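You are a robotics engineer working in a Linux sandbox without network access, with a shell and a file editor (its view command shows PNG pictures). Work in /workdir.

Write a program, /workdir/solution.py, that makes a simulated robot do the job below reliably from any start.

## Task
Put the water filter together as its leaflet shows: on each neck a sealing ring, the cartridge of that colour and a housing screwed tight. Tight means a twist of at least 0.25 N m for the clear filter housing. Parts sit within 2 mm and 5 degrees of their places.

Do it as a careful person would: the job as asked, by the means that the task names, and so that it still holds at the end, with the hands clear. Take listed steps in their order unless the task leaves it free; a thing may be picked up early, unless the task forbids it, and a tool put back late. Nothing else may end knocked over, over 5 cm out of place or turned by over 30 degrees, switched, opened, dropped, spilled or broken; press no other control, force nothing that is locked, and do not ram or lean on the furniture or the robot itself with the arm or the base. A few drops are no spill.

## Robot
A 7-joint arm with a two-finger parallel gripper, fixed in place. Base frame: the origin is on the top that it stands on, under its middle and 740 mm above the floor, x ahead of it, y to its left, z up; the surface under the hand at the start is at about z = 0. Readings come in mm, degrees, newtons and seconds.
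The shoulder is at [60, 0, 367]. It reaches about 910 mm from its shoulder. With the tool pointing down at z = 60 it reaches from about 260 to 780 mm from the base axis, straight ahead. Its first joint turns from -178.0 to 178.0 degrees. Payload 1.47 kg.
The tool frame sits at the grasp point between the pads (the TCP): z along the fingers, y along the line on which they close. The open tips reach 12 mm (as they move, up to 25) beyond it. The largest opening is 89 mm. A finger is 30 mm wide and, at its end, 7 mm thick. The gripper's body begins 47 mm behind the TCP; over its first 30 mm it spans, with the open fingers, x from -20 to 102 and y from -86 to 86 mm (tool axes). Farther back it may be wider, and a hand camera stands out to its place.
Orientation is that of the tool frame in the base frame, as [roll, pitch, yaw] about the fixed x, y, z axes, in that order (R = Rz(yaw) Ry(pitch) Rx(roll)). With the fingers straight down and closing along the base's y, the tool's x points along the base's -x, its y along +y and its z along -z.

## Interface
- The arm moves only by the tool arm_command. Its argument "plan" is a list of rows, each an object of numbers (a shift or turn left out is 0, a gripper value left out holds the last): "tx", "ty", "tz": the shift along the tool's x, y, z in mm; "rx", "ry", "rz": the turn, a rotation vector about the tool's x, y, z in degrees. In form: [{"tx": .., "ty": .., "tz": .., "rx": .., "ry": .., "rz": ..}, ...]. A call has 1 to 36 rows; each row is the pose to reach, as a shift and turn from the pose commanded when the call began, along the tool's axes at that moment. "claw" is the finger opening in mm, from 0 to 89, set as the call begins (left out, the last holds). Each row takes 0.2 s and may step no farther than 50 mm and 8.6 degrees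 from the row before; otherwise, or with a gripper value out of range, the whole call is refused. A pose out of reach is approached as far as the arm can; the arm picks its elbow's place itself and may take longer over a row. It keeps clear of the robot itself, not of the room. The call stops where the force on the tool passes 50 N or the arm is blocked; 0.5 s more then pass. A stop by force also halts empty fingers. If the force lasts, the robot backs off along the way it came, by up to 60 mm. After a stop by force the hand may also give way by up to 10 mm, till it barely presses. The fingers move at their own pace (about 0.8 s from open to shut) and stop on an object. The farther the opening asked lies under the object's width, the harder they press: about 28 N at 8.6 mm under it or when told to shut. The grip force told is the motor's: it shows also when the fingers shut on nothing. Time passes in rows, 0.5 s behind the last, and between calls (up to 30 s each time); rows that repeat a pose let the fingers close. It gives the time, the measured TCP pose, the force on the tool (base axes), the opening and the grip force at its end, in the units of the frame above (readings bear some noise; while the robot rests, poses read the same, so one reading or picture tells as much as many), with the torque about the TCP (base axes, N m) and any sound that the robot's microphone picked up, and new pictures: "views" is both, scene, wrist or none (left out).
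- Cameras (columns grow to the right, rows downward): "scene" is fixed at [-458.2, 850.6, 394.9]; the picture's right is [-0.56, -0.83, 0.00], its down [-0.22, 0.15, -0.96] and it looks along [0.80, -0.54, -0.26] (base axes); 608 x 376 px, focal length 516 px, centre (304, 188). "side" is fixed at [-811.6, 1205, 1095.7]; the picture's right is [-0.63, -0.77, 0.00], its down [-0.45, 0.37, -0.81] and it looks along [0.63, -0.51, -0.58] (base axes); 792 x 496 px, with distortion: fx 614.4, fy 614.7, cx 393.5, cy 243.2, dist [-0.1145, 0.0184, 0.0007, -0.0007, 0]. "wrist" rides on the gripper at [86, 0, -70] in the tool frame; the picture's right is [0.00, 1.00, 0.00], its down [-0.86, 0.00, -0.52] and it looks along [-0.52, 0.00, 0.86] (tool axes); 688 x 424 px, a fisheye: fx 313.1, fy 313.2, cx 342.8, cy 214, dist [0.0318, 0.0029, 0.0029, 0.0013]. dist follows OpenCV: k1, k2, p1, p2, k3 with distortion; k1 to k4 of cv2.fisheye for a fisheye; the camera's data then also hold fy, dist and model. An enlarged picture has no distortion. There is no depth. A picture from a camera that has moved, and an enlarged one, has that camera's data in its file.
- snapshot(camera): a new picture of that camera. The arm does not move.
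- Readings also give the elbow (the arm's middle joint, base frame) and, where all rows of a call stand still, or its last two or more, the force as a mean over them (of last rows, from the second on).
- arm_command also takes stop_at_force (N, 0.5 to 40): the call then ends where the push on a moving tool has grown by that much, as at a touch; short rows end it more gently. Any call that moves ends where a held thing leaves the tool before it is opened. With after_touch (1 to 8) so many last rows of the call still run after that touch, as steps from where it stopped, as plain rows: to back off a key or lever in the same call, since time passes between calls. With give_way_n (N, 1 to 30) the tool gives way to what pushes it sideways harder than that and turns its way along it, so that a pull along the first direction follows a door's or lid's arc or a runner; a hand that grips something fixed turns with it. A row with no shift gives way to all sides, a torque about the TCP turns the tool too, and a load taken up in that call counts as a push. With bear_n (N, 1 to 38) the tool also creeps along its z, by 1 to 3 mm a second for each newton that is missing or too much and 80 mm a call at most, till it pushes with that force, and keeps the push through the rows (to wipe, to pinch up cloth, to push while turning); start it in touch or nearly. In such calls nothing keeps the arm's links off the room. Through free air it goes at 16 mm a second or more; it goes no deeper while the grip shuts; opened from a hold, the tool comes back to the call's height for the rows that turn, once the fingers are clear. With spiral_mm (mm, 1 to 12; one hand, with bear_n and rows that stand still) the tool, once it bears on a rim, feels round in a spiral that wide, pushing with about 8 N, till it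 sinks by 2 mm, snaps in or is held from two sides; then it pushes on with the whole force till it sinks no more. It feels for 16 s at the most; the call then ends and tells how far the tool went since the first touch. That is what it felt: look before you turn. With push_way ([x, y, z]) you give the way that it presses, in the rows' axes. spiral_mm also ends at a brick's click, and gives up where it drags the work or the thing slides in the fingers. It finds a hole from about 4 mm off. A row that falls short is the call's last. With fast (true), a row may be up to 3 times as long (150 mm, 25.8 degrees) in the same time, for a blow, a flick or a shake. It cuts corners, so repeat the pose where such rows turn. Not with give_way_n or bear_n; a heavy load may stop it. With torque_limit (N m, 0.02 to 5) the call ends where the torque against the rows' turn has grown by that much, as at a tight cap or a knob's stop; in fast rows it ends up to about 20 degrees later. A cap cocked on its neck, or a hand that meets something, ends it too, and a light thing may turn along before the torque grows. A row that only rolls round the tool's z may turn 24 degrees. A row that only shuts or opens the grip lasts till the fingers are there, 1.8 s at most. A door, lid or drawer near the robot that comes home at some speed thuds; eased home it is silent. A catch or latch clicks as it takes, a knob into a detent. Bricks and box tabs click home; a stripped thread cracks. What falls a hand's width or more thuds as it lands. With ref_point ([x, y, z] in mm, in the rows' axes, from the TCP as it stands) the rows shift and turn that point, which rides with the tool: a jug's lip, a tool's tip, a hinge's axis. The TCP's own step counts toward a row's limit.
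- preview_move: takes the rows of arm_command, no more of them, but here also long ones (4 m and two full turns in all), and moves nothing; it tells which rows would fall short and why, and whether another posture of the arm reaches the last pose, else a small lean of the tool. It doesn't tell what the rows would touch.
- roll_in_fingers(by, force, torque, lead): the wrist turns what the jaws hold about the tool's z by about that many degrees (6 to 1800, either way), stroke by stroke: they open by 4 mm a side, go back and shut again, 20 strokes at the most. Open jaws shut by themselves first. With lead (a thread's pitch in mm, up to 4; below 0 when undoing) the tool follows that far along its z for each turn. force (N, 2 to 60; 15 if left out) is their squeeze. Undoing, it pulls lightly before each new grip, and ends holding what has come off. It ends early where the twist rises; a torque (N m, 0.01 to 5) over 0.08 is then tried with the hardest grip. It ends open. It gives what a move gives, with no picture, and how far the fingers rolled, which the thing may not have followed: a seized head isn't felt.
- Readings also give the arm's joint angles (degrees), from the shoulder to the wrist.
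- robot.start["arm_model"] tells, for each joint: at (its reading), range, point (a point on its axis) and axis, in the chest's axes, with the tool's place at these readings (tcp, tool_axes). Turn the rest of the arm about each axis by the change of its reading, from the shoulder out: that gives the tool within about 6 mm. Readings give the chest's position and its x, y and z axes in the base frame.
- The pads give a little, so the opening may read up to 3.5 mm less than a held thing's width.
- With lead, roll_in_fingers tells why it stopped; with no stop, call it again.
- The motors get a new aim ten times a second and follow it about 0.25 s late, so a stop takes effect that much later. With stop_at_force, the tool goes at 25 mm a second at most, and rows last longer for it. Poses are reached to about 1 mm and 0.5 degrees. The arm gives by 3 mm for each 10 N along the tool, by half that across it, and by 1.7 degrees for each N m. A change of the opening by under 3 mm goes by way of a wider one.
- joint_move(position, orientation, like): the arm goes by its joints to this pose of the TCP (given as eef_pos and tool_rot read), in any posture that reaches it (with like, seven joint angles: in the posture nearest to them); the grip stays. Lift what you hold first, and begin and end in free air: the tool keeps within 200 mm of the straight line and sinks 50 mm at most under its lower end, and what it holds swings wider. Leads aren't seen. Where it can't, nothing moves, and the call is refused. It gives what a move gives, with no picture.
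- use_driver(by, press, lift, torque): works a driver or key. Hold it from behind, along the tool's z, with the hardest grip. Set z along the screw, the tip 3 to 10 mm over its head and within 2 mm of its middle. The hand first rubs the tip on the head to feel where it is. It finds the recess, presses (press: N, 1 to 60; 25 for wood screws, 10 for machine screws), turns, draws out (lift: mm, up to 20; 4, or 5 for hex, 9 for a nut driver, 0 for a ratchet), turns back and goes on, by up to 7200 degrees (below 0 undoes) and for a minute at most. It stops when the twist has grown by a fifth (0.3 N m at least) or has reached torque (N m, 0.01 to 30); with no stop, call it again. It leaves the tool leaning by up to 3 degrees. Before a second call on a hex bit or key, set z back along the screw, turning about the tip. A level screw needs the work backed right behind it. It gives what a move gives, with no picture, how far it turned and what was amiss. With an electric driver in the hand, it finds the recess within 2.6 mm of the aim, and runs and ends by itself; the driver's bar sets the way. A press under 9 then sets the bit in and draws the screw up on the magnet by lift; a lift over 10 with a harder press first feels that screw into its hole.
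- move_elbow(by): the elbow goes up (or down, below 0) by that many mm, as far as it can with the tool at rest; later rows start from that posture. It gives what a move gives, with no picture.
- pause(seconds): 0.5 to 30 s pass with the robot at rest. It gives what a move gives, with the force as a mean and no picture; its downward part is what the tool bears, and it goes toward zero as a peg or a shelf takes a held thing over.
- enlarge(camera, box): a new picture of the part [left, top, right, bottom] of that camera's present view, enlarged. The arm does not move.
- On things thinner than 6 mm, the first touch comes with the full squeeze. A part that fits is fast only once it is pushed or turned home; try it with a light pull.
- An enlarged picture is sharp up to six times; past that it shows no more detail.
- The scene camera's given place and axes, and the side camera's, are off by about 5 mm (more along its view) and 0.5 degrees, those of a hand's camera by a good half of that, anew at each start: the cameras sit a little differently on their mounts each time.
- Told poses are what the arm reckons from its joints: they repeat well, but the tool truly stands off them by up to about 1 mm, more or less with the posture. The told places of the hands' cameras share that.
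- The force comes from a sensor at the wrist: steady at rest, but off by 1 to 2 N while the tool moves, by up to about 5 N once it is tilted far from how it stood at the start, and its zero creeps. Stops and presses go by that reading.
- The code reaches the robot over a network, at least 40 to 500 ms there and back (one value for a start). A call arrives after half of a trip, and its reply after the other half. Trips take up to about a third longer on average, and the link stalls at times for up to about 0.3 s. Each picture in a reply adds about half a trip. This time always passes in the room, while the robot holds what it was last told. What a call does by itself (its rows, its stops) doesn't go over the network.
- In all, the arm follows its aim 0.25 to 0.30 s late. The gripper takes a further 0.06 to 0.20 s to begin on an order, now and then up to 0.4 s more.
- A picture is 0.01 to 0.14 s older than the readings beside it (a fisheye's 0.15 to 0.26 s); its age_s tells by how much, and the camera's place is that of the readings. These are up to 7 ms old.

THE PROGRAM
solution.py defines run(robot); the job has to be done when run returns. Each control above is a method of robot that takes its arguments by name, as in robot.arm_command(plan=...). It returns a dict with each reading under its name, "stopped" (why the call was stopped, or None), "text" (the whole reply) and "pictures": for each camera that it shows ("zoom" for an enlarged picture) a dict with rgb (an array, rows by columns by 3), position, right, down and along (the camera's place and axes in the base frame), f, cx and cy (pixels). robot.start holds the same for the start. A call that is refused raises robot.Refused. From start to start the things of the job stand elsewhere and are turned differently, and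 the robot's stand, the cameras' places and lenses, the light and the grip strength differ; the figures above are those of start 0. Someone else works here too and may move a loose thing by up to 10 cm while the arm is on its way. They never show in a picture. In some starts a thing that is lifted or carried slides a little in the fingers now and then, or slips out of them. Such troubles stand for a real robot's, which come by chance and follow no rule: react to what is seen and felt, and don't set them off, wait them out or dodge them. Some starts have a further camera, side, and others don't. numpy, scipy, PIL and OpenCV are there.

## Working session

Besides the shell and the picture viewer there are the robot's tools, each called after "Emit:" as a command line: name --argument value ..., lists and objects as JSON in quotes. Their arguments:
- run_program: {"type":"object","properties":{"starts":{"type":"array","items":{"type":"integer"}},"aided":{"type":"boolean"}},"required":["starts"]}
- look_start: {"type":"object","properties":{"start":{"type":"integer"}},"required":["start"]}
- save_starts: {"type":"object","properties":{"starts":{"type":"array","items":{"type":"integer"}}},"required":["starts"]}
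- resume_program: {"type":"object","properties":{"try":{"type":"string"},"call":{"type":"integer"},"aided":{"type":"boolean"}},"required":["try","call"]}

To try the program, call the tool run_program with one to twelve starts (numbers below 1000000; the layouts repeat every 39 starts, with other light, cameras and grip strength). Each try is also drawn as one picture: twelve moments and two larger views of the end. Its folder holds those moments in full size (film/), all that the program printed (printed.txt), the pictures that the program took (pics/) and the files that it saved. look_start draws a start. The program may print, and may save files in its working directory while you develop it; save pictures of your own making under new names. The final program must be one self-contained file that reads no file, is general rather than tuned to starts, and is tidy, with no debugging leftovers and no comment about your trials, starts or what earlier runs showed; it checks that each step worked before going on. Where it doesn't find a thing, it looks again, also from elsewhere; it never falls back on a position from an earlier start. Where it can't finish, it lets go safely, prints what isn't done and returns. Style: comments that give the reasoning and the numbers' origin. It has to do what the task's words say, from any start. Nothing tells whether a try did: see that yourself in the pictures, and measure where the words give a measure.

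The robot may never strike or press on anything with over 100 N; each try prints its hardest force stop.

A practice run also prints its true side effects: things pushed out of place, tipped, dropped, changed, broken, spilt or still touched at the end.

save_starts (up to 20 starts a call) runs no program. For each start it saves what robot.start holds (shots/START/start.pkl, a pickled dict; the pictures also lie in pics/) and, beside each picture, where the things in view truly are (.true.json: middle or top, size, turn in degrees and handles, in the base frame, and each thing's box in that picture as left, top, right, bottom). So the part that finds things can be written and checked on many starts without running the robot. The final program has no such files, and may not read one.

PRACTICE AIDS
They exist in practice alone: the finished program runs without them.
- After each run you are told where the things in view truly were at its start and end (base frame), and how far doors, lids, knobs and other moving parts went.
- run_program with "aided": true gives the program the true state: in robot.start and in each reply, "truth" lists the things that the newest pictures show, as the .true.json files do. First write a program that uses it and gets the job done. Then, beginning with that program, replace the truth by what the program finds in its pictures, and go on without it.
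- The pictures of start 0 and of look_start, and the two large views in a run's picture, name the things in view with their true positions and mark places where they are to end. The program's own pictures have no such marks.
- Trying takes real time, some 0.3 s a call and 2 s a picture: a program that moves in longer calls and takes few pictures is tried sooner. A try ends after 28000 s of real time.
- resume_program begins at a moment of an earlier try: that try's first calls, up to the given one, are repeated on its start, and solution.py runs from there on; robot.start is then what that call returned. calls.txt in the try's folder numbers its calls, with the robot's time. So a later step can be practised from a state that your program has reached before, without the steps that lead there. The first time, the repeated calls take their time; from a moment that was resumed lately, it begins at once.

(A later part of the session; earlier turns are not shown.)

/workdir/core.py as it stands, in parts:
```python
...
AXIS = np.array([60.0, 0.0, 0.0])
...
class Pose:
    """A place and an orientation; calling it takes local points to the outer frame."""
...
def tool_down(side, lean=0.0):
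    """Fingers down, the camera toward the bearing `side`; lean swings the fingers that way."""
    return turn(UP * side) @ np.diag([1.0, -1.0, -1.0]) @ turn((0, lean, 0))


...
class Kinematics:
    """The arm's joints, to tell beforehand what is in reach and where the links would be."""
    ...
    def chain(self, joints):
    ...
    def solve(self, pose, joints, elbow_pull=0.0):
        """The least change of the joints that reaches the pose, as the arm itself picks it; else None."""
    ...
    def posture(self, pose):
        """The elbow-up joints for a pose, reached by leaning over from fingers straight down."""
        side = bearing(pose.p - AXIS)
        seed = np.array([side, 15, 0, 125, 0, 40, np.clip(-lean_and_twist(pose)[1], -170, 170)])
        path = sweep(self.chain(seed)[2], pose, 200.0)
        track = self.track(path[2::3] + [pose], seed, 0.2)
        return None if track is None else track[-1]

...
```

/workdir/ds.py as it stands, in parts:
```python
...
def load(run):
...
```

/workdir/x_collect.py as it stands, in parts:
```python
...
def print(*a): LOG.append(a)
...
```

```bash
cd /workdir && cat > t_sv.py <<'EOF'
import pickle
from core import *
np.set_printoptions(suppress=True,precision=1,linewidth=200)
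st=pickle.load(open('shots/21/start.pkl','rb')); K=Kinematics(st); print(K.limits.T)
def sv(j):
    points,axes,tool=K.chain(np.array(j,float)); return np.linalg.svd(np.hstack([np.cross(axes,tool.p-points),axes*200]).T)[1][-1]
for j in ([-73,-4,-38,178,-17,2,161],[-76,-4,-36,178,-20,2,164],[-72,-1,-9,171,-11,15,170],[-51,15,-2,166,-33,-1,70],[-71,-2,28,170,4,12,44],[-40,21,-10,153,27,8,15],[-78,-2,-27,176,-6,6,-24],[73,39,3,114,-4,27,79],[82,-4,-19,149,-2,35,-104],[137,-16,-90,162,-42,25,-93],[13,12,38,160,-30,15,-90]): print(j,round(sv(j),1),K.chain(np.array(j,float))[0][3])
for r in (200,220,240,260,300,350):
  for z in (45,80,115,135,220):
    P=Pose(AXIS+(0,-r,z),tool_down(-90)); j=K.posture(P)
    if j is None: print(r,z,None); continue
    out=[(0,round(sv(j)))]
    for sw in (15,30,45):
        pts,ax,_=K.chain(j); jj=j.copy()
        for it in range(200):
            pts,ax,tool=K.chain(jj); J=np.hstack([np.cross(ax,tool.p-pts),ax*200]).T; n=np.linalg.svd(J)[2][-1]
            if it==0: last=n*np.sign(n[0]+n[2]+1e-9)
            n=n*np.sign(n@last); last=n
            k=K.solve(P,jj+n*3)
            if k is None: break
            jj=k
            if abs(K.chain(jj)[0][3][0]-60)>290*np.sin(np.radians(sw)): break
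        out.append((sw,round(sv(jj)),jj.round().astype(int).tolist() if sw==30 else ''))
    print(r,z,j.round(),out)
EOF
python3 t_sv.py
```

```text
[[-175. -116. -175.   -3. -175.  -95. -175.]
 [ 175.  118.  175.  181.  175.  178.  175.]]
[-73, -4, -38, 178, -17, 2, 161] 11.8 [ 34.9 -29.3 662.1]
[-76, -4, -36, 178, -20, 2, 164] 12.4 [ 35.  -28.7 662.2]
[-72, -1, -9, 171, -11, 15, 170] 36.7 [ 66.3 -47.  660.8]
[-51, 15, -2, 166, -33, -1, 70] 22.3 [137.9 -99.5 636.4]
[-71, -2, 28, 170, 4, 12, 44] 27.1 [ 94.7 -26.1 661.4]
[-40, 21, -10, 153, 27, 8, 15] 39.8 [ 171.2 -105.5  621.9]
[-78, -2, -27, 176, -6, 6, -24] 14.6 [ 44.  -40.7 661.4]
[73, 39, 3, 114, -4, 27, 79] 87.5 [122.9 216.1 561.6]
[82, -4, -19, 149, -2, 35, -104] 72.5 [ 80.7  26.4 662.7]
[137, -16, -90, 162, -42, 25, -93] 36.3 [154.6 -16.7 648.6]
[13, 12, 38, 160, -30, 15, -90] 34.6 [151.2  54.3 644.9]
200 45 None
200 80 None
200 115 None
200 135 None
200 220 [-90. -55.   0. 176.   0.  59.   0.] [(0, 83), (15, 82, ''), (30, 80, [-121, -63, 36, 174, 35, 67, -27]), (45, 79, '')]
220 45 [-90.  12.   0. 175.   0.  -8.   0.] [(0, 31), (15, 21, ''), (30, 40, [-13, 26, -52, 165, 95, 21, -67]), (45, 59, '')]
220 80 [-90.  -3.   0. 178.   0.   5.   0.] [(0, 14), (15, 19, ''), (30, 40, [-163, -27, 98, 170, 79, 28, -52]), (45, 62, '')]
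220 115 None
220 135 None
220 220 [-90. -47.   0. 173.   0.  54.   0.] [(0, 95), (15, 92, ''), (30, 88, [-123, -56, 38, 171, 35, 63, -27]), (45, 86, '')]
240 45 [-90.  13.   0. 172.   0.  -5.   0.] [(0, 29), (15, 21, ''), (30, 41, [-15, 28, -52, 162, 91, 22, -64]), (45, 60, '')]
240 80 [-90.   0.   0. 174.   0.   6.   0.] [(0, 16), (15, 19, ''), (30, 43, [10, 27, -78, 167, 76, 27, -52]), (45, 65, '')]
240 115 [-90. -13.   0. 175.   0.  18.   0.] [(0, 53), (15, 51, ''), (30, 60, [-149, -31, 78, 170, 63, 35, -42]), (45, 72, '')]
240 135 [-90. -20.   0. 175.   0.  25.   0.] [(0, 72), (15, 66, ''), (30, 71, [-141, -35, 67, 171, 56, 39, -37]), (45, 77, '')]
240 220 [-90. -40.   0. 170.   0.  51.   0.] [(0, 105), (15, 98, ''), (30, 93, [-128, -50, 42, 168, 37, 60, -28]), (45, 92, '')]
260 45 [-90.  14.   0. 168.   0.  -3.   0.] [(0, 30), (15, 23, ''), (30, 42, [-20, 28, -50, 159, 86, 21, -62]), (45, 63, '')]
260 80 [-90.   3.   0. 170.   0.   7.   0.] [(0, 20), (15, 23, ''), (30, 46, [3, 27, -74, 164, 73, 27, -51]), (45, 68, '')]
260 115 [-90.  -9.   0. 171.   0.  18.   0.] [(0, 48), (15, 45, ''), (30, 61, [-157, -30, 83, 166, 62, 34, -42]), (45, 78, '')]
260 135 [-90. -15.   0. 171.   0.  24.   0.] [(0, 65), (15, 60, ''), (30, 70, [-148, -33, 73, 167, 56, 39, -38]), (45, 82, '')]
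260 220 [-90. -34.   0. 166.   0.  48.   0.] [(0, 111), (15, 99, ''), (30, 95, [-131, -45, 45, 164, 36, 57, -28]), (45, 96, '')]
300 45 [-90.  17.   0. 161.   0.   2.   0.] [(0, 36), (15, 30, ''), (30, 48, [-24, 31, -49, 153, 78, 24, -57]), (45, 66, '')]
300 80 [-90.   7.   0. 163.   0.  10.   0.] [(0, 31), (15, 34, ''), (30, 55, [-8, 28, -67, 157, 68, 28, -48]), (45, 73, '')]
300 115 [-90.  -2.   0. 164.   0.  19.   0.] [(0, 45), (15, 34, ''), (30, 62, [-171, -28, 93, 159, 58, 34, -41]), (45, 85, '')]
300 135 [-90.  -7.   0. 163.   0.  24.   0.] [(0, 58), (15, 46, ''), (30, 66, [-162, -29, 83, 160, 53, 37, -38]), (45, 88, '')]
300 220 [-90. -24.   0. 159.   0.  45.   0.] [(0, 103), (15, 89, ''), (30, 88, [-141, -37, 53, 157, 37, 54, -29]), (45, 96, '')]
350 45 [-90.  21.   0. 152.   0.   7.   0.] [(0, 46), (15, 42, ''), (30, 55, [-31, 35, -47, 145, 70, 26, -50]), (45, 73, '')]
350 80 [-90.  13.   0. 153.   0.  14.   0.] [(0, 44), (15, 47, ''), (30, 64, [-21, 31, -59, 148, 62, 30, -44]), (45, 81, '')]
350 115 [-90.   5.   0. 154.   0.  21.   0.] [(0, 51), (15, 44, ''), (30, 74, [-7, 30, -75, 149, 55, 35, -39]), (45, 89, '')]
350 135 [-90.   1.   0. 154.   0.  25.   0.] [(0, 58), (15, 38, ''), (30, 71, [0, 29, -84, 150, 51, 38, -37]), (45, 92, '')]
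350 220 [-90. -13.   0. 150.   0.  43.   0.] [(0, 93), (15, 73, ''), (30, 79, [-158, -33, 68, 148, 39, 54, -30]), (45, 93, '')]
```

```bash
cd /workdir && wc -l src/*.py && cat src/1_common.py src/2_arm.py
```

```text
  178 src/1_common.py
  226 src/2_arm.py
  100 src/3_room.py
  113 src/4_sight.py
  259 src/5_find.py
  230 src/6_measure.py
  146 src/7_pilot.py
  249 src/8_hand.py
  305 src/9_job.py
 1806 total
"""Puts a three-stage water filter together: rings, then cartridges, then housings.

Lengths are in mm and angles in degrees. The sizes below are those of the kit and of
the robot, measured on close-up pictures and by touch; all places are found by sight.
"""
import itertools
from contextlib import suppress
from functools import cached_property

import cv2
import numpy as np
from scipy.ndimage import map_coordinates
from scipy.optimize import least_squares, minimize
from scipy.spatial.transform import Rotation

UP = np.array([0.0, 0.0, 1.0])

# The green parts board. Its frame has x along it and y away from the robot.
BOARD_HALF = np.array([370.0, 150.0])
BOARD_TOP = 12.0
# Three pairs of rails, which hold the rings off the board: their x, the pairs' spacing, and one rail's box.
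RAILS_X, RAILS_APART, RAIL_LOW, RAIL_HIGH = -215.0, 95.0, np.array([-34.0, 7.0, 0.0]), np.array([34.0, 11.0, 20.0])
TABLE_HALF = np.array([620.0, 395.0])

# The filter base. Its frame is under the middle neck, with x toward the tap.
DECK = 40.0
RIM = 56.0
NECK_X = (-85.0, 0.0, 85.0)
NECK_INNER, NECK_OUTER, THREAD_RADIUS = 17.8, 20.0, 20.8
LABEL_Y, LABEL_HALF = -40.0, np.array([20.0, 7.0])
BODY_LOW, BODY_HIGH = np.array([-132.0, -52.0]), np.array([160.0, 40.0])
TAP = np.array([[148.0, 21, 40], [148, 21, 112], [160, 21, 136], [185, 21, 144], [208, 21, 127]])
PITCH = 2.0

# The parts: outer radius and length. A part's axis points up once it is fitted.
COLOURS = ("white", "black", "orange")
SIZE = {"ring": (27.15, 4.0), "housing": (25.5, 102.0), **{c: (16.0, 80.0) for c in COLOURS}}
# Once fitted, rings and cartridges rest on the deck and housings on their rings.
SEAT = {"ring": DECK, "housing": DECK + 4.0, **{c: DECK for c in COLOURS}}
# The opening that reads in a grip, and the one for coming and going: about 5 mm to spare on each side.
# A ring's curved wall holds the flat pads apart by twice its thickness.
GRIP_WIDTH = {"ring": 11.0, "housing": 48.4, **{c: 31.6 for c in COLOURS}}
CLEAR_WIDTH = {"ring": 24.0, "housing": 62.0, **{c: 44.0 for c in COLOURS}}
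# Their outlines in pictures, as radius, low end and high end; rounded edges make them a little short.
RING_EDGE, RING_HOLE = (27.15, -1.45, 1.45), (21.5, -1.45, 1.45)
CARTRIDGE_EDGE = (15.85, -39.4, 39.4)
COLLAR, COLLAR_BORE = (26.9, -50.3, -32.5), (21.5, -50.3, -31.2)
TUBE_WALL, BUTTON = (21.5, -26.0, 37.0), (7.85, 47.75, 50.4)

# The leaflet is an A3 card leaning back on a foot.
LEAFLET_HALF, LEAFLET_RUN, LEAFLET_HEIGHT, LEAFLET_DEPTH = 210.0, 130.0, 265.0, 195.0

# The robot's first axis, the plate that it stands on and the camera mast on that plate.
AXIS = np.array([60.0, 0.0, 0.0])
PLATE_LOW, PLATE_HIGH = np.array([-142.0, -122.0, 75.0]), np.array([142.0, 235.0, 120.0])
MAST = np.array([-94.0, 186.0])


class Trouble(Exception):
    """A step did not work; the caller looks again and retries."""


def name_of(kind):
    return kind + " cartridge" if kind in COLOURS else kind


def unit(v):
    v = np.asarray(v, float)
    return v / (np.linalg.norm(v, axis=-1, keepdims=True) + 1e-12)


def turn(rotation_vector):
    return cv2.Rodrigues(np.radians(np.asarray(rotation_vector, float)))[0]


def turn_of(matrix):
    return Rotation.from_matrix(matrix).as_rotvec(degrees=True)


def swing(a, b):
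    """The smallest rotation that takes the direction a to the direction b."""
    normal = np.cross(a, b)
    return turn(unit(normal) * np.degrees(np.arctan2(np.linalg.norm(normal), a @ b)))


def angle_between(a, b):
    return float(np.degrees(np.arccos(np.clip(unit(a) @ unit(b), -1, 1))))


def wrap(angle):
    return (angle + 180.0) % 360.0 - 180.0


def heading(angle):
    return np.array([np.cos(np.radians(angle)), np.sin(np.radians(angle)), 0.0])


def bearing(v):
    return float(np.degrees(np.arctan2(v[1], v[0])))


def flat_distance(a, b):
    return float(np.hypot(a[0] - b[0], a[1] - b[1]))


def circle(count):
    angles = np.linspace(0, 2 * np.pi, count, endpoint=False)
    return np.c_[np.cos(angles), np.sin(angles), np.zeros(count)]


def grid(*axes):
    return np.stack(np.meshgrid(*axes, indexing="ij"), -1).reshape(-1, len(axes)).astype(float)


class Pose:
    """A place and an orientation; calling it takes local points to the outer frame."""

    def __init__(self, p=(0, 0, 0), rot=None):
        self.p = np.array(p, float)
        self.rot = np.eye(3) if rot is None else np.array(rot, float)

    @classmethod
    def flat(cls, x, y, yaw):
        return cls((x, y, 0), turn(UP * yaw))

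    @classmethod
    def along(cls, p, axis):
        axis = unit(axis)
        return cls(p, swing(UP, axis) if axis[2] > -0.999 else np.diag([1.0, -1.0, -1.0]))

    @classmethod
    def read(cls, reply):
        return cls(reply["eef_pos"], Rotation.from_euler("xyz", reply["tool_rot"], degrees=True).as_matrix())

    def __call__(self, points):
        return np.asarray(points, float) @ self.rot.T + self.p

    def __matmul__(self, other):
        return Pose(self(other.p), self.rot @ other.rot)

    def local(self, points):
        return (np.asarray(points, float) - self.p) @ self.rot

    def inverse(self):
        return Pose(-self.p @ self.rot, self.rot.T)

    def shifted(self, by):
        return Pose(self.p + by, self.rot)

    @property
    def z(self):
        return self.rot[:, 2]

    @property
    def yaw(self):
        return bearing(self.rot[:, 0])


class Part:
    """A ring, a housing or a cartridge (named by its colour); the pose is at its middle."""

    def __init__(self, kind, pose, size=None):
        self.kind, self.pose = kind, pose
        self.radius, self.length = size or SIZE[kind]

    def moved(self, by):
        return Part(self.kind, by @ self.pose)

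    @property
    def tilt(self):
        return angle_between(self.pose.z, UP)

    def end(self, sign):
        return self.pose((0, 0, sign * self.length / 2))

    def outline_points(self):
        rim = circle(16) * self.radius
        return self.pose(np.vstack([rim + UP * z for z in np.linspace(-1, 1, 5) * self.length / 2]))


# ---------------------------------------------------------------- the arm

def tip_depth(opening):
    """How far the fingertips reach past the TCP: they swing on links 55 mm long."""
    return np.sqrt(55.0 ** 2 - (opening / 2 - 9.0) ** 2) - 29.9


def finger_balls(opening):
    """The fingers and their links as balls (x, y, z, radius) in the tool frame."""
    tip, half = tip_depth(opening), opening / 2
    balls = [(x, 3.5, up, 3.5) for x in (-11.5, -4, 4, 11.5) for up in (3.5, 11, 19, 27, 35)]
    balls += [(x, 8, up, 4.5) for x in (-6, 6) for up in (11, 20, 29)]
    balls += [(x, out, up, 9) for x in (-7, 7) for out, up in ((11, 44), (19, 53), (26, 62), (32, 76))]
    return np.array([(x, side * (half + out), tip - up, r) for side in (-1, 1) for x, out, up, r in balls])


# The gripper's body, its cable box, the flange, and the camera on its strut.
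PALM_BALLS = np.array(
    [(x, y, -57, 10) for x in (-12, 0, 12) for y in (-38, -19, 0, 19, 38)]
    + [(x, y, z, 22) for x in (-15, 15) for y in (-28, 0, 28) for z in (-80, -105, -130)]
    + [(-40, 0, z, 20) for z in (-98, -120)] + [(0, 0, -168, 52)]
    + [(91, 0, -79, 21), (70, 0, -98, 9), (55, 0, -110, 9)], float)


def placed(balls, pose):
    return np.c_[pose(balls[:, :3]), balls[:, 3]]


def tool_down(side, lean=0.0):
    """Fingers down, the camera toward the bearing `side`; lean swings the fingers that way."""
    return turn(UP * side) @ np.diag([1.0, -1.0, -1.0]) @ turn((0, lean, 0))


def lean_and_twist(pose):
    """Splits an orientation into a lean and the camera's bearing from straight outward.

    The last joint reads about minus that twist, so it must not be taken through 180.
    """
    lean = swing(-UP, pose.z)
    return turn_of(lean), wrap(bearing(lean.T @ pose.rot[:, 0]) - bearing(pose.p - AXIS))


def straight(start, goal, step, angle_step=7.5):
    """Poses along a straight line, the start left out."""
    rotation = turn_of(start.rot.T @ goal.rot)
    count = int(np.ceil(max(np.linalg.norm(goal.p - start.p) / step, np.linalg.norm(rotation) / angle_step, 1e-6)))
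    return [Pose(start.p + (goal.p - start.p) * s, start.rot @ turn(rotation * s))
            for s in np.arange(1, count + 1) / count]


def sweep(start, goal, step, bulge=0.0):
    """Poses from start to goal that bend round the robot's column, by `bulge` more, and spare the last joint."""
    ends = [pose.p - AXIS for pose in (start, goal)]
    nearest = min(np.hypot(*ends[0][:2]), np.hypot(*ends[1][:2]), 330.0)
    (lean0, twist0), (lean1, twist1) = lean_and_twist(start), lean_and_twist(goal)

    def at(s):
        p = ends[0] + (ends[1] - ends[0]) * s
        p[:2] *= max(1.0, (nearest + bulge * np.sin(np.pi * s)) / np.hypot(*p[:2]))
        return Pose(p + AXIS, turn(lean0 + (lean1 - lean0) * s) @ tool_down(bearing(p) + twist0 + (twist1 - twist0) * s))

    shares = np.linspace(0, 1, 41)
    poses = [at(s) for s in shares]
    rows = np.cumsum([0] + [max(np.linalg.norm(b.p - a.p) / step, np.linalg.norm(turn_of(a.rot.T @ b.rot)) / 7.5, 1e-6)
                            for a, b in zip(poses, poses[1:])])
    count = int(np.ceil(rows[-1]))
    return [at(s) for s in np.interp(np.arange(1, count + 1) / count * rows[-1], rows, shares)]


class Kinematics:
    """The arm's joints, to tell beforehand what is in reach and where the links would be."""

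    def __init__(self, start):
        model = start["arm_model"]
        chest = Pose(start["chest position"], np.transpose(start["chest axes"]))
        self.at = np.array(model["at"], float)
        self.limits = np.array(model["range"], float)
        self.points = chest(model["point"])
        self.axes = unit(np.array(model["axis"]) @ chest.rot.T)
        self.tool = Pose.read(start)

    def chain(self, joints):
        rot, shift, points, axes = np.eye(3), np.zeros(3), [], []
        for point, axis, angle in zip(self.points, self.axes, joints - self.at):
            points.append(rot @ point + shift)
            axes.append(rot @ axis)
            rot = rot @ turn(axis * angle)
            shift = points[-1] - rot @ point
        return np.array(points), np.array(axes), Pose(shift, rot) @ self.tool

    def solve(self, pose, joints, elbow_pull=0.0):
        """The least change of the joints that reaches the pose, as the arm itself picks it; else None."""
        joints = np.array(joints, float)
        for _ in range(12):
            points, axes, tool = self.chain(joints)
            # A turn of one radian is weighed like a shift of 200 mm.
            error = np.r_[pose.p - tool.p, cv2.Rodrigues(pose.rot @ tool.rot.T)[0].ravel() * 200]
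            if np.linalg.norm(error) < 1.0:
                return joints
            jacobian = np.hstack([np.cross(axes, tool.p - points), axes * 200]).T
            inverse = jacobian.T @ np.linalg.inv(jacobian @ jacobian.T + 60 * np.eye(6))
            rest = np.radians([0, 0, -elbow_pull * joints[2], 0, 0, 0, 0])
            change = np.degrees(inverse @ (error - jacobian @ rest) + rest)
            joints += change * min(1.0, 25.0 / np.abs(change).max())
            joints = np.clip(joints, self.limits[:, 0] + 3, self.limits[:, 1] - 3)
        return None

    def posture(self, pose):
        """The elbow-up joints for a pose, reached by leaning over from fingers straight down."""
        side = bearing(pose.p - AXIS)
        seed = np.array([side, 15, 0, 125, 0, 40, np.clip(-lean_and_twist(pose)[1], -170, 170)])
        path = sweep(self.chain(seed)[2], pose, 200.0)
        track = self.track(path[2::3] + [pose], seed, 0.2)
        return None if track is None else track[-1]

    def track(self, path, joints, elbow_pull=0.0):
        found = []
        for pose in path:
            joints = self.solve(pose, joints, elbow_pull)
            if joints is None:
                return None
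            found.append(joints)
        return found

    def link_balls(self, joints):
        """The wrist, the forearm, which runs back along the fifth axis, and the elbow."""
        points, axes, tool = self.chain(joints)
        wrist = [np.r_[tool((0, 0, -z)), 50] for z in (205, 245)]
        forearm = [np.r_[points[5] - axes[4] * back, 65] for back in range(0, 301, 60)]
        return np.array(wrist + forearm + [np.r_[points[3], 90]])


class Arm:
    """Sends poses of the base frame to the robot and keeps the latest readings."""

    def __init__(self, robot):
        self.robot = robot
        self.kinematics = Kinematics(robot.start)
        self.reply = robot.start
        self.aim = Pose.read(robot.start)
        # The part in the fingers, with its pose in the tool frame.
        self.held = None

    @property
    def pose(self):
        return Pose.read(self.reply)

    @property
    def joints(self):
        return np.array(self.reply["joint angles"], float)

    @property
    def opening(self):
        return self.reply["gripper_width"]

    def rows(self, poses):
        rows, last = [], np.zeros(3)
        for pose in poses:
            rotation = turn_of(self.aim.rot.T @ pose.rot)
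            # Past half a turn the vector flips; the long way round keeps the rows continuous.
            other = rotation - 360 * unit(rotation)
            last = other if np.linalg.norm(other - last) < np.linalg.norm(rotation - last) else rotation
            values = np.r_[self.aim.local(pose.p), last]
            rows.append(dict(zip(("tx", "ty", "tz", "rx", "ry", "rz"), map(float, values))))
        return rows

    def can_follow(self, poses):
        picked = [poses[i] for i in sorted(set(np.linspace(0, len(poses) - 1, 36).round().astype(int)))]
        try:
            return "fall short" not in self.robot.preview_move(plan=self.rows(picked))["text"]
        except self.robot.Refused:
            return False

    def take_reply(self, reply):
        """Notes a reply; the fingers close further as soon as a held part has left them."""
        self.reply = reply
        if self.held is not None and self.opening < GRIP_WIDTH[self.held.kind] - 7:
            name, self.held = name_of(self.held.kind), None
            self.rejoin()
            raise Trouble("the %s slipped out of the fingers" % name)

    def send(self, poses, **options):
        """Follows the poses; returns why it stopped early, or None."""
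        for first in range(0, len(poses), 36):
            chunk = poses[first:first + 36]
            reply = self.robot.arm_command(plan=self.rows(chunk), **options)
            self.aim = Pose.read(reply) if reply["stopped"] else chunk[-1]
            self.take_reply(reply)
            if reply["stopped"]:
                return reply["stopped"]
        return None

    def follow(self, poses, **options):
        """Follows the poses through free air and comes to rest, so that pictures are sharp."""
        stopped = self.send(poses + poses[-1:], **options)
        if stopped or np.linalg.norm(self.pose.p - poses[-1].p) > 10:
            self.rejoin()
            raise Trouble("the arm did not arrive: %s" % (stopped or "it fell short"))

    def go(self, goal, step=30.0, **options):
        self.follow(straight(self.aim, goal, step), **options)

    def settle(self, goal, point):
        """Goes to a pose and takes out what the joints' friction leaves at a point of the tool frame."""
        for _ in range(3):
            self.rejoin()
            self.go(goal, 15.0)
            if flat_distance(self.pose(point), goal(point)) < 0.35:
                break

    def feel(self, goal, force):
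        """Goes toward a pose at the slow pace of a guarded move; True if something pushed back."""
        return self.send(straight(self.aim, goal, 4.0) + [goal], stop_at_force=force) is not None

    def push_down(self, force, **options):
        self.send([self.aim] * 10, bear_n=force, push_way=(-UP @ self.aim.rot).tolist(), **options)

    def claw(self, opening):
        self.held = None
        self.send([self.aim], claw=float(opening))

    def rejoin(self):
        """Takes the measured pose for the aim: friction and pushing make the two drift apart."""
        self.aim = self.pose
```

```bash
cd /workdir && cat src/3_room.py src/7_pilot.py
```

```text
# ---------------------------------------------------------------- room to move

def box_distance(points, low, high):
    outside = np.maximum(low - points, points - high)
    return np.linalg.norm(np.maximum(outside, 0), axis=-1) + np.minimum(outside.max(-1), 0)


def cylinder_distance(points, radius, low, high):
    outside = np.stack([np.hypot(points[:, 0], points[:, 1]) - radius,
                        np.maximum(low - points[:, 2], points[:, 2] - high)], -1)
    return np.linalg.norm(np.maximum(outside, 0), axis=-1) + np.minimum(outside.max(-1), 0)


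def segment_distance(points, a, b):
    share = np.clip((points - a) @ (b - a) / ((b - a) @ (b - a)), 0, 1)
    return np.linalg.norm(points - a - share[:, None] * (b - a), axis=-1)


def part_distance(points, part):
    return cylinder_distance(part.pose.local(points), part.radius, -part.length / 2, part.length / 2)


class Room:
    """What is known to stand around: the board, the base, the leaflet and the parts."""

    def __init__(self):
        self.board = self.base = self.leaflet = self.napkin = None
        self.loose = []
        self.stacks = [[] for _ in NECK_X]
        # Till things have been found, anything under this height may be in the way.
        self.unknown_height = LEAFLET_HEIGHT

    def neck(self, index, z=0.0):
        return self.base((NECK_X[index], 0, z))

    def seated(self, kind, index):
        return Part(kind, Pose(self.neck(index, SEAT[kind] + SIZE[kind][1] / 2)))

    def necks(self):
        """The necks as parts, for telling what they hide."""
        return [Part("neck", Pose(self.neck(index, (DECK + RIM) / 2)), (NECK_OUTER - 1, RIM - DECK - 2)) for index in range(3)]

    def parts(self, but=None):
        fitted = [self.seated(kind, index) for index, stack in enumerate(self.stacks) for kind in stack]
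        return [part for part in self.loose if part is not but] + fitted

    def floor(self, points):
        """The height of the table, the board or the base's deck under the points."""
        points = np.atleast_2d(points)
        height = np.where((np.abs(self.board.local(points)[:, :2]) < BOARD_HALF).all(1), BOARD_TOP, 0.0)
        if self.base is not None:
            inside = self.base.local(points)[:, :2]
            height[((inside > BODY_LOW) & (inside < BODY_HIGH)).all(1)] = DECK
        return height

    def support_distance(self, points):
        """The distance from what parts rest on: the table, the board, its rails and the base with its necks."""
        on_board = self.board.local(points)
        x, y, z = on_board.T
        by_rail = np.c_[x - RAILS_X, np.minimum(np.abs(y), np.abs(np.abs(y) - RAILS_APART)), z]
        found = [z, box_distance(on_board, np.r_[-BOARD_HALF, -50], np.r_[BOARD_HALF, BOARD_TOP]),
                 box_distance(by_rail, RAIL_LOW, RAIL_HIGH)]
        if self.base is not None:
            on_base = self.base.local(points)
            found.append(box_distance(on_base, np.r_[BODY_LOW, 0], np.r_[BODY_HIGH, DECK]))
            found += [cylinder_distance(on_base - (x, 0, 0), THREAD_RADIUS, 0, RIM) for x in NECK_X]
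        return np.min(found, 0)

    def fixture_distance(self, points, stand=True):
        """The distance from the walls, the shelf, the robot's stand, the napkin, the tap and the leaflet."""
        on_board = self.board.local(points)
        found = [TABLE_HALF[1] - on_board[:, 1], TABLE_HALF[0] - on_board[:, 0],
                 np.maximum(80 - on_board[:, 1], 735 - points[:, 2]), points[:, 2] - self.unknown_height]
        if stand:
            found += [box_distance(points, PLATE_LOW, PLATE_HIGH), cylinder_distance(points - AXIS, 70, 100, 400),
                      cylinder_distance(points - np.r_[MAST, 0], 35, 100, 1000)]
        if self.napkin is not None:
            found.append(cylinder_distance(points - self.napkin[0], self.napkin[1], 0, 30))
        if self.base is not None:
            on_base = self.base.local(points)
            found += [segment_distance(on_base, a, b) - 5 for a, b in zip(TAP, TAP[1:])]
        if self.leaflet is not None:
            x, y, z = self.leaflet.local(points).T
            face = (z * LEAFLET_RUN - y * LEAFLET_HEIGHT) / np.hypot(LEAFLET_RUN, LEAFLET_HEIGHT)
            gaps = np.stack([np.abs(x) - LEAFLET_HALF, np.max([face, y - LEAFLET_DEPTH, z - LEAFLET_HEIGHT], 0)], -1)
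            found.append(np.linalg.norm(np.maximum(gaps, 0), axis=-1) + np.minimum(gaps.max(-1), 0))
        return np.min(found, 0)

    def clearance(self, balls, but=None, over_support=0.0, stand=True):
        """The narrowest gap between the balls and the room, leaving out the part `but`.

        The supports' heights are known much better than the rest, so the caller may credit
        the gap to them with `over_support`.
        """
        points = balls[:, :3]
        found = [self.fixture_distance(points, stand), self.support_distance(points) + over_support]
        found += [part_distance(points, part) for part in self.parts(but)]
        return float((np.min(found, 0) - balls[:, 3]).min())


# ---------------------------------------------------------------- getting about

CAMERA = np.array([86.0, 0.0, -70.0])
# Things are looked at 22 degrees off the tool's z: near the picture's middle, above the fingers.
SIGHT = np.array([-np.sin(np.radians(22)), 0.0, np.cos(np.radians(22))])
# The TCP stays under this height, so that the wrist passes under the shelf.
CEILING = 400.0
# No loose part stands taller than a housing on the board.
OVER_PARTS = 115.0
WRIST = 247.0


def raised(pose, height):
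    """The pose lifted to a height, and drawn inward if the arm (700 mm to the wrist) needs that."""
    if height <= pose.p[2]:
        return pose
    pose = pose.shifted(UP * (height - pose.p[2]))
    wrist = pose((0, 0, -WRIST)) - AXIS
    excess = np.hypot(*wrist[:2]) - np.sqrt(700.0 ** 2 - (wrist[2] - 367) ** 2)
    return pose.shifted(-heading(bearing(wrist)) * excess) if excess > 0 else pose


class Pilot(Arm):
    """The arm with its knowledge of the room: plans clear ways and takes pictures."""

    def __init__(self, robot):
        super().__init__(robot)
        self.room = Room()
        self.mount, self.gain = Pose(), np.ones(3)
        self.camera = Pose.read(robot.start).inverse() @ View(robot.start["pictures"]["wrist"]).told
        self.lens = robot.start["pictures"]["wrist"]

    def balls(self, opening):
        """The hand and the part in it as balls in the tool frame."""
        found = [finger_balls(opening), PALM_BALLS]
        if self.held is not None:
            points = self.held.outline_points()
            found.append(np.c_[points, np.zeros(len(points))])
        return np.vstack(found)

    def link_gap(self, joints):
        # The arm keeps clear of its own stand by itself.
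        return self.room.clearance(self.kinematics.link_balls(joints), stand=False)

    def reaches(self, path):
        """Whether the arm can follow the path with its links clear of the room."""
        track = self.kinematics.track(path[1::2] + path[-1:], self.joints)
        margin = min(10.0, self.link_gap(self.joints) - 2)
        return track is not None and all(self.link_gap(joints) > margin for joints in track) and self.can_follow(path)

    def comfortable(self, pose):
        """Whether the elbow-up posture reaches the pose, its links clear and its elbow not far back."""
        if abs(lean_and_twist(pose)[1]) > 160:
            return False
        joints = self.kinematics.posture(pose)
        return joints is not None and joints[1] > -50 and self.link_gap(joints) > 15

    def route(self, goal):
        """The lowest clear way to the goal: up, across and down. None if there is none."""
        balls = self.balls(self.opening)

        def clear(poses, margin):
            return all(self.room.clearance(placed(balls, pose)) >= margin for pose in poses)

        start = self.aim
        leaving, arriving = (min(6.0, self.room.clearance(placed(balls, pose)) - 2) for pose in (start, goal))
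        # A part is carried low and slowly, so that it would not fall far; the empty hand passes
        # over everything, since things may have been moved.
        step, lowest = (45.0, OVER_PARTS + 35) if self.held is None else (25.0, 0.0)
        for height in np.arange(max(lowest, min(start.p[2], goal.p[2])), CEILING + 1, 15.0):
            first, last = raised(start, height), raised(goal, height)
            if not (clear(straight(start, first, 15.0), leaving) and clear(straight(last, goal, 15.0), arriving)):
                continue
            for bulge in (0.0, 120.0):
                if clear([first] + sweep(first, last, 20.0, bulge), 12.0):
                    path = straight(start, first, step) + sweep(first, last, step, bulge) + straight(last, goal, step)
                    if self.reaches(path):
                        return path
        return None

    def travel(self, goals):
        """Goes to the first of the goals to which there is a clear way, and gives it; else None."""
        # Left alone, the elbow drifts sideways from move to move.
        if abs((self.reply["elbow"] - AXIS) @ heading(bearing(self.pose((0, 0, -WRIST)) - AXIS) + 90)) > 70:
            self.take_reply(self.robot.move_elbow(by=200))
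        for goal in itertools.islice(filter(self.comfortable, goals), 6):
            path = self.route(goal)
            if path is not None:
                self.follow(path)
                self.rejoin()
                return goal
        return None

    def unfold(self):
        """Rises over the leaflet and brings the elbow up, the posture that all ways are planned for."""
        swung_out = abs(self.joints[2]) > 45
        self.go(raised(self.aim, max(self.aim.p[2], CEILING - 20 if swung_out else 320)))
        if not swung_out:
            return
        goal = Pose(self.aim.p, tool_down(bearing(self.aim.p - AXIS)))
        joints = self.kinematics.posture(goal)
        orientation = Rotation.from_matrix(goal.rot).as_euler("xyz", degrees=True)
        try:
            self.take_reply(self.robot.joint_move(position=goal.p.tolist(), orientation=orientation.tolist(),
                                                  like=(self.joints if joints is None else joints).tolist()))
        except self.robot.Refused:
            self.take_reply(self.robot.move_elbow(by=300))
        self.rejoin()

    def viewpoints(self, target, distance, side, leans):
        """Tool poses that show the target, those with the camera nearest to the bearing `side` first."""
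        outward = bearing(target - AXIS)
        choices = [(abs(wrap(outward + twist - side)) + 25 * rank, outward + twist, lean)
                   for twist in range(-150, 151, 15) for rank, lean in enumerate(leans)]
        for _, camera_side, lean in sorted(choices):
            rot = tool_down(camera_side, lean)
            pose = Pose(target - rot @ (CAMERA + SIGHT * distance), rot)
            if (pose.p[2] < CEILING and flat_distance(pose.p, AXIS) > 250
                    and self.room.clearance(placed(self.balls(self.opening), pose)) > 15):
                yield pose

    def face(self, target, distance, side, leans=(0, 15, -15, 30, -30, 45)):
        """Brings the camera to a distance from the target; False if it can't get there."""
        return self.travel(self.viewpoints(target, distance, side, leans)) is not None

    def wrist_view(self, picture):
        view = View(picture, self.pose, self.opening)
        view.correct(self.mount)
        view.gain = self.gain
        return view

    def snapshot(self):
        return self.wrist_view(self.robot.snapshot(camera="wrist")["pictures"]["wrist"])

    def close_up(self, points, margin=12.0):
        """An enlarged picture of the points with a margin in mm round them."""
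        whole = View(self.lens)
        whole.pose = self.pose @ self.mount @ self.camera
        pixels = whole.pixels(points)
        spare = margin * whole.focal[0] / np.linalg.norm(points - whole.pose.p, axis=1).min()
        low = np.clip(pixels.min(0) - spare, 0, whole.size - 40)
        high = np.clip(pixels.max(0) + spare, low + 40, whole.size)
        box = [int(value) for value in np.r_[low, high]]
        return self.wrist_view(self.robot.enlarge(camera="wrist", box=box)["pictures"]["zoom"])
```

```bash
cd /workdir && cat src/8_hand.py
```

```text
# ---------------------------------------------------------------- taking up and putting down

# The hand comes and goes along its fingers, from this far back; the tips are then clear of the part.
STAND_OFF = 50.0
# A ring squashes when gripped across, so its wall is pinched, this far from its middle.
RING_GRIP = 21.3
# Of an outline that truly is where it is fitted, 0.8 and more lies on edges.
GOOD_FIT = 0.6


def grip_across(part, angle, roll, along, beyond):
    """The tool's pose for a grip across a cartridge or housing.

    The hand stands `angle` off the part's upper end and is rolled about its axis; the tips
    reach `beyond` the axis, at `along` from the part's middle.
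    """
    axis = part.pose.z
    toward = UP if abs(axis[2]) < 0.7 else AXIS - part.pose.p
    side = turn(axis * roll) @ unit(toward - axis * (toward @ axis)) * (-1 if angle < 0 else 1)
    cos, sin, _ = heading(angle)
    back, x = cos * axis + sin * side, sin * axis - cos * side
    place = part.pose((0, 0, along)) + back * (tip_depth(GRIP_WIDTH[part.kind]) - beyond)
    return Pose(place, np.c_[x, np.cross(x, back), -back])


def angle_in_hand(held):
    return float(np.degrees(np.arctan2(held.pose.z[0], -held.pose.z[2])))


class Hand(Pilot):
    """Measures loose parts, takes them up, stands them upright and sets them down."""

    def examine(self, part):
        """Measures a part on two close-ups from different sides, and finds out which end is its upper one."""
        for _ in range(2):
            if part.kind in COLOURS and abs(part.pose.z[2]) < 0.7:
                # A lying cartridge is seen from both ends, as flat as may be, to see its bore.
                sides, leans = bearing(part.pose.z) + np.array([0, 180]), (-20, -5, 10, 25, 40)
            else:
                sides, leans = bearing(part.pose.p - AXIS) + np.array([-50, 50]), (0, 15, -15, 30, -30, 45)
            sides = sorted(sides, key=lambda side: abs(wrap(side - self.pose.yaw)))
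            views = [self.close_up(part.outline_points(), 25.0) for side in sides if self.face(part.pose.p, 210, side, leans)]
            if not views:
                raise Trouble("the camera can't get to the %s" % name_of(part.kind))
            seen, quality = measure_part(views, part, self.room.parts(part), self.room)
            shift = np.linalg.norm(seen.pose.p - part.pose.p)
            if quality < GOOD_FIT and shift < 15:
                break
            part.pose = seen.pose
            if shift < 15:
                if upside_down(views, part):
                    part.pose = Pose.along(part.pose.p, -part.pose.z)
                return
        raise Trouble("the %s is not where it was seen" % name_of(part.kind))

    def twist_change(self, pose):
        return abs(lean_and_twist(pose)[1] - lean_and_twist(self.pose)[1])

    def hand_gap(self, pose, part):
        """The hand's least gap to other things on its way into a grip; supports may come 5 mm nearer."""
        opened, shut = self.balls(CLEAR_WIDTH[part.kind]), self.balls(GRIP_WIDTH[part.kind])
        balls = [placed(shut, pose)] + [placed(opened, pose.shifted(-pose.z * back)) for back in (0, STAND_OFF / 2, STAND_OFF)]
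        return self.room.clearance(np.vstack(balls), but=part, over_support=5.0)

    def ring_grips(self, ring):
        """Grips on a ring's wall, the tips level with its underside; best where they land on both rails."""
        found = []
        for axis, side, hand in itertools.product([ring.pose.z, UP] if ring.tilt > 5 else [UP], range(0, 360, 15), (-90, 90)):
            outward = swing(UP, ring.pose.z) @ heading(side)
            place = ring.end(-1) + outward * RING_GRIP + axis * tip_depth(CLEAR_WIDTH["ring"])
            pose = Pose(place, swing(UP, axis) @ tool_down(side + hand))
            gap = self.hand_gap(pose, ring)
            if gap > 0:
                off_rails = abs(outward @ self.room.board.rot[:, 1])
                found.append((10 * max(0.0, 4 - gap) + 10 * off_rails + 0.02 * self.twist_change(pose), pose))
        return [pose for _, pose in sorted(found, key=lambda item: item[0])]

    def straight_grips(self, part):
        """Grips from above with the part's axis along the fingers, as it is needed on a neck."""
        if part.kind == "ring":
            return self.ring_grips(part)
        if part.tilt > 35:
            return []
        # The pads lie on a cartridge's top 33 mm, and on a housing's tube just under its dome.
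        along = part.length / 2 - (21.0 if part.kind == "housing" else 17.0)
        gaps = {roll: self.hand_gap(grip_across(part, 0, roll, along, 16.0), part) for roll in range(0, 360, 15)}
        grips = {roll: grip_across(part, 0, roll, along, 16.0) for roll, gap in gaps.items() if gap > 6.5}
        return [grips[roll] for roll in sorted(grips, key=lambda r: 0.05 * self.twist_change(grips[r]) - min(gaps[r], 20))]

    def slanted_grips(self, part):
        """Grips for a part that lies, stands on its head or is far out.

        Up to 70 degrees off its upper end it can be stood up at once, with the hand leaning
        that much; from the other grips it is first laid down nearer by and the right way round.
        """
        if part.kind == "ring":
            return
        choices = []
        for size, sign, roll in itertools.product((15, 25, 35, 45, 55, 65, 78, 90, 105, 120, 135), (-1, 1), range(0, 360, 10)):
            pose = grip_across(part, sign * size, roll, 0.0, 0.0)
            lean, later = angle_between(pose.z, -UP), size if size < 70 else abs(size - 90)
            if lean < 60:
                choices.append((max(lean, later) + 60 * abs(pose.rot[2, 1]) + 200 * (size > 70), sign * size, roll))
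        for _, angle, roll in sorted(choices):
            for along, beyond in itertools.product((0.18 * part.length, 0.0), (14.0, 10.0, 7.0, 5.0)):
                pose = grip_across(part, angle, roll, along, beyond)
                if self.hand_gap(pose, part) > 6.5 and (part_distance(pose(PALM_BALLS[:, :3]), part) - PALM_BALLS[:, 3]).min() > 4:
                    yield pose
                    break

    def take(self, part, grips):
        """Takes a part by the first grip that the arm can get to; False if there is none."""
        kind = part.kind
        if self.opening != CLEAR_WIDTH[kind]:
            self.claw(CLEAR_WIDTH[kind])
        above = self.travel(grip.shifted(-grip.z * STAND_OFF) for grip in filter(self.comfortable, grips))
        if above is None:
            return False
        # One last look: the part may have been moved meanwhile.
        seen, quality = fit_part([self.close_up(part.outline_points())], part, self.room.parts(part), (3, 3, 0.3, 0.3, 0.3, 1))
        if quality < GOOD_FIT - 0.1:
            raise Trouble("the %s is no longer where it was" % name_of(kind))
        above, part.pose = above.shifted(seen.pose.p - part.pose.p), seen.pose
        self.go(above)
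        # A ring is only 4 mm high, so the tips feel for what it lies on.
        grip = above.shifted(above.z * (STAND_OFF + (1.0 if kind == "ring" else 0.0)))
        if self.feel(grip, 3.0 if kind == "ring" else 5.0):
            if np.linalg.norm(grip.p - self.pose.p) > 4.0:
                raise Trouble("the fingers met something on the way to the %s" % name_of(kind))
            self.go(self.aim.shifted(-grip.z * 0.3))
        self.claw(0.0)
        if abs(self.opening - GRIP_WIDTH[kind]) > 4.0:
            self.claw(CLEAR_WIDTH[kind])
            raise Trouble("the fingers missed the %s" % name_of(kind))
        self.room.loose.remove(part)
        self.held = part.moved(self.pose.inverse())
        # Closing has drawn the part between the pads.
        self.held.pose.p[1] = np.sign(self.held.pose.p[1]) * RING_GRIP if kind == "ring" else 0.0
        return True

    def fetch(self, part):
        """Takes a measured part from above; one that can't be taken so is first stood up on a free spot."""
        for _ in range(4):
            if self.take(part, self.straight_grips(part)):
                return
            if not self.take(part, self.slanted_grips(part)):
                raise Trouble("there is no way to grip the %s" % name_of(part.kind))
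            part = self.set_down()
            self.examine(part)
        raise Trouble("the %s won't stand upright" % name_of(part.kind))

    def measure_held(self, view):
        """Finds the held part in a close-up. It can slide along the pads and turn between them, little else."""
        tool = self.pose
        expected = self.held.moved(tool)
        best = expected, 0.0
        for slide, angle in itertools.product((0, 8, -8, 16), (0, 10, -10, 20, -20)):
            start = self.held.moved(tool @ Pose((0, 0, slide)) @ Pose(UP * 10, turn((0, angle, 0))) @ Pose(-UP * 10))
            best = max(best, fit_part([view], start, (), (4, 0.5, 4, 1, 6, 1), tool.rot), key=lambda fit: fit[1])
            if best[1] > 0.75:
                break
        if best[1] < GOOD_FIT - 0.1:
            raise Trouble("the %s has shifted in the fingers" % name_of(self.held.kind))
        self.held = best[0].moved(tool.inverse())

    def carrying(self, middle, axis, rot):
        """The tool's pose, turned little from `rot`, that gives the held part this middle and axis."""
        rot = swing(rot @ self.held.pose.z, axis) @ rot
        return Pose(middle - rot @ self.held.pose.p, rot)

    def free_spots(self):
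        """Even places with room for the hand all round, in easy reach; the nearest first."""
        room = self.room
        spots = table_points(room.board, 20.0, [0.0])
        spots[:, 2] = room.floor(spots)
        reach = np.hypot(*(spots - AXIS)[:, :2].T)
        keep = (reach > 350) & (reach < 560) & (spots[:, 2] < DECK)
        keep &= (np.abs(room.board.local(spots)[:, :2]) < TABLE_HALF - 130).all(1)
        for around in np.vstack([circle(12) * 30, circle(20) * 55]):
            keep &= (room.floor(spots + around) == spots[:, 2]) & (room.support_distance(spots + around + UP * 15) > 14)
        gaps = np.min([room.fixture_distance(spots + UP * 40)] + [part_distance(spots + UP * 40, part) for part in room.parts()], 0)
        costs = np.linalg.norm(spots - self.pose.p, axis=1) + 5 * np.maximum(0, 110 - gaps)
        picked = []
        for spot in spots[keep & (gaps > 60)][np.argsort(costs[keep & (gaps > 60)])]:
            if all(flat_distance(spot, other) > 50 for other in picked):
                picked.append(spot)
        return picked

    def set_down(self):
        """Sets the held part on a free spot, upright if its grip allows, and gives it back as a loose part."""
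        angle = angle_in_hand(self.held)
        upright = abs(angle) < 72
        lean = angle if upright else angle - np.copysign(90, angle)
        height = self.held.length / 2 if upright else self.held.radius

        def hovering(spot, rot):
            return self.carrying(spot + UP * (height + 20), UP if upright else unit(rot @ self.held.pose.z * (1, 1, 0)), rot)

        def goals():
            for spot in self.free_spots():
                poses = [hovering(spot, tool_down(side, lean)) for side in range(0, 360, 15)]
                # The fingers had best point away from the robot, and a lying part's upper end toward it.
                inward = heading(bearing(AXIS - spot))
                for pose in sorted(poses, key=lambda pose: 0.005 * self.twist_change(pose) + pose.z @ inward)[:12 if upright else 24]:
                    hand = placed(np.vstack([finger_balls(CLEAR_WIDTH[self.held.kind]), PALM_BALLS]), pose.shifted(-UP * 20))
                    if (upright or pose.rot @ self.held.pose.z @ inward > 0.3) and self.room.clearance(hand, over_support=19.0) > 15:
                        yield pose

        above = self.travel(goals())
        if above is None:
            raise Trouble("there is no free spot for the %s" % name_of(self.held.kind))
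        spot = above(self.held.pose.p) - UP * (height + 20)
        self.measure_held(self.close_up(self.held.moved(self.pose).outline_points(), 20.0))
        self.go(hovering(spot, self.aim.rot), 15.0)
        return self.put_down()

    def put_down(self):
        """Lowers the held part till it touches, lets go and draws back."""
        lowest = self.held.moved(self.pose).outline_points()[:, 2].min()
        self.feel(self.aim.shifted(-UP * (lowest + 3)), 3.0)
        return self.release()

    def release(self):
        part = self.held.moved(self.pose)
        self.claw(CLEAR_WIDTH[part.kind])
        self.room.loose.append(part)
        self.withdraw()
        return part

    def withdraw(self):
        """Draws the hand back along its fingers, which must not be shut on anything."""
        self.rejoin()
        if self.reply["grasp_force"] > 2 and self.opening > 3:
            self.claw(min(89.0, self.opening + 14))
        self.go(self.aim.shifted(-self.aim.z * STAND_OFF), 12.0)
        self.rejoin()

    def let_go(self):
        """After a trouble: sets down what the hand holds, on a free spot or else right there, and draws back."""
        for way in (self.set_down, self.put_down):
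            if self.held is not None:
                with suppress(Trouble, self.robot.Refused):
                    way()
                    return
        if self.aim.p[2] < CEILING - STAND_OFF:
            with suppress(Trouble, self.robot.Refused):
                self.withdraw()
```

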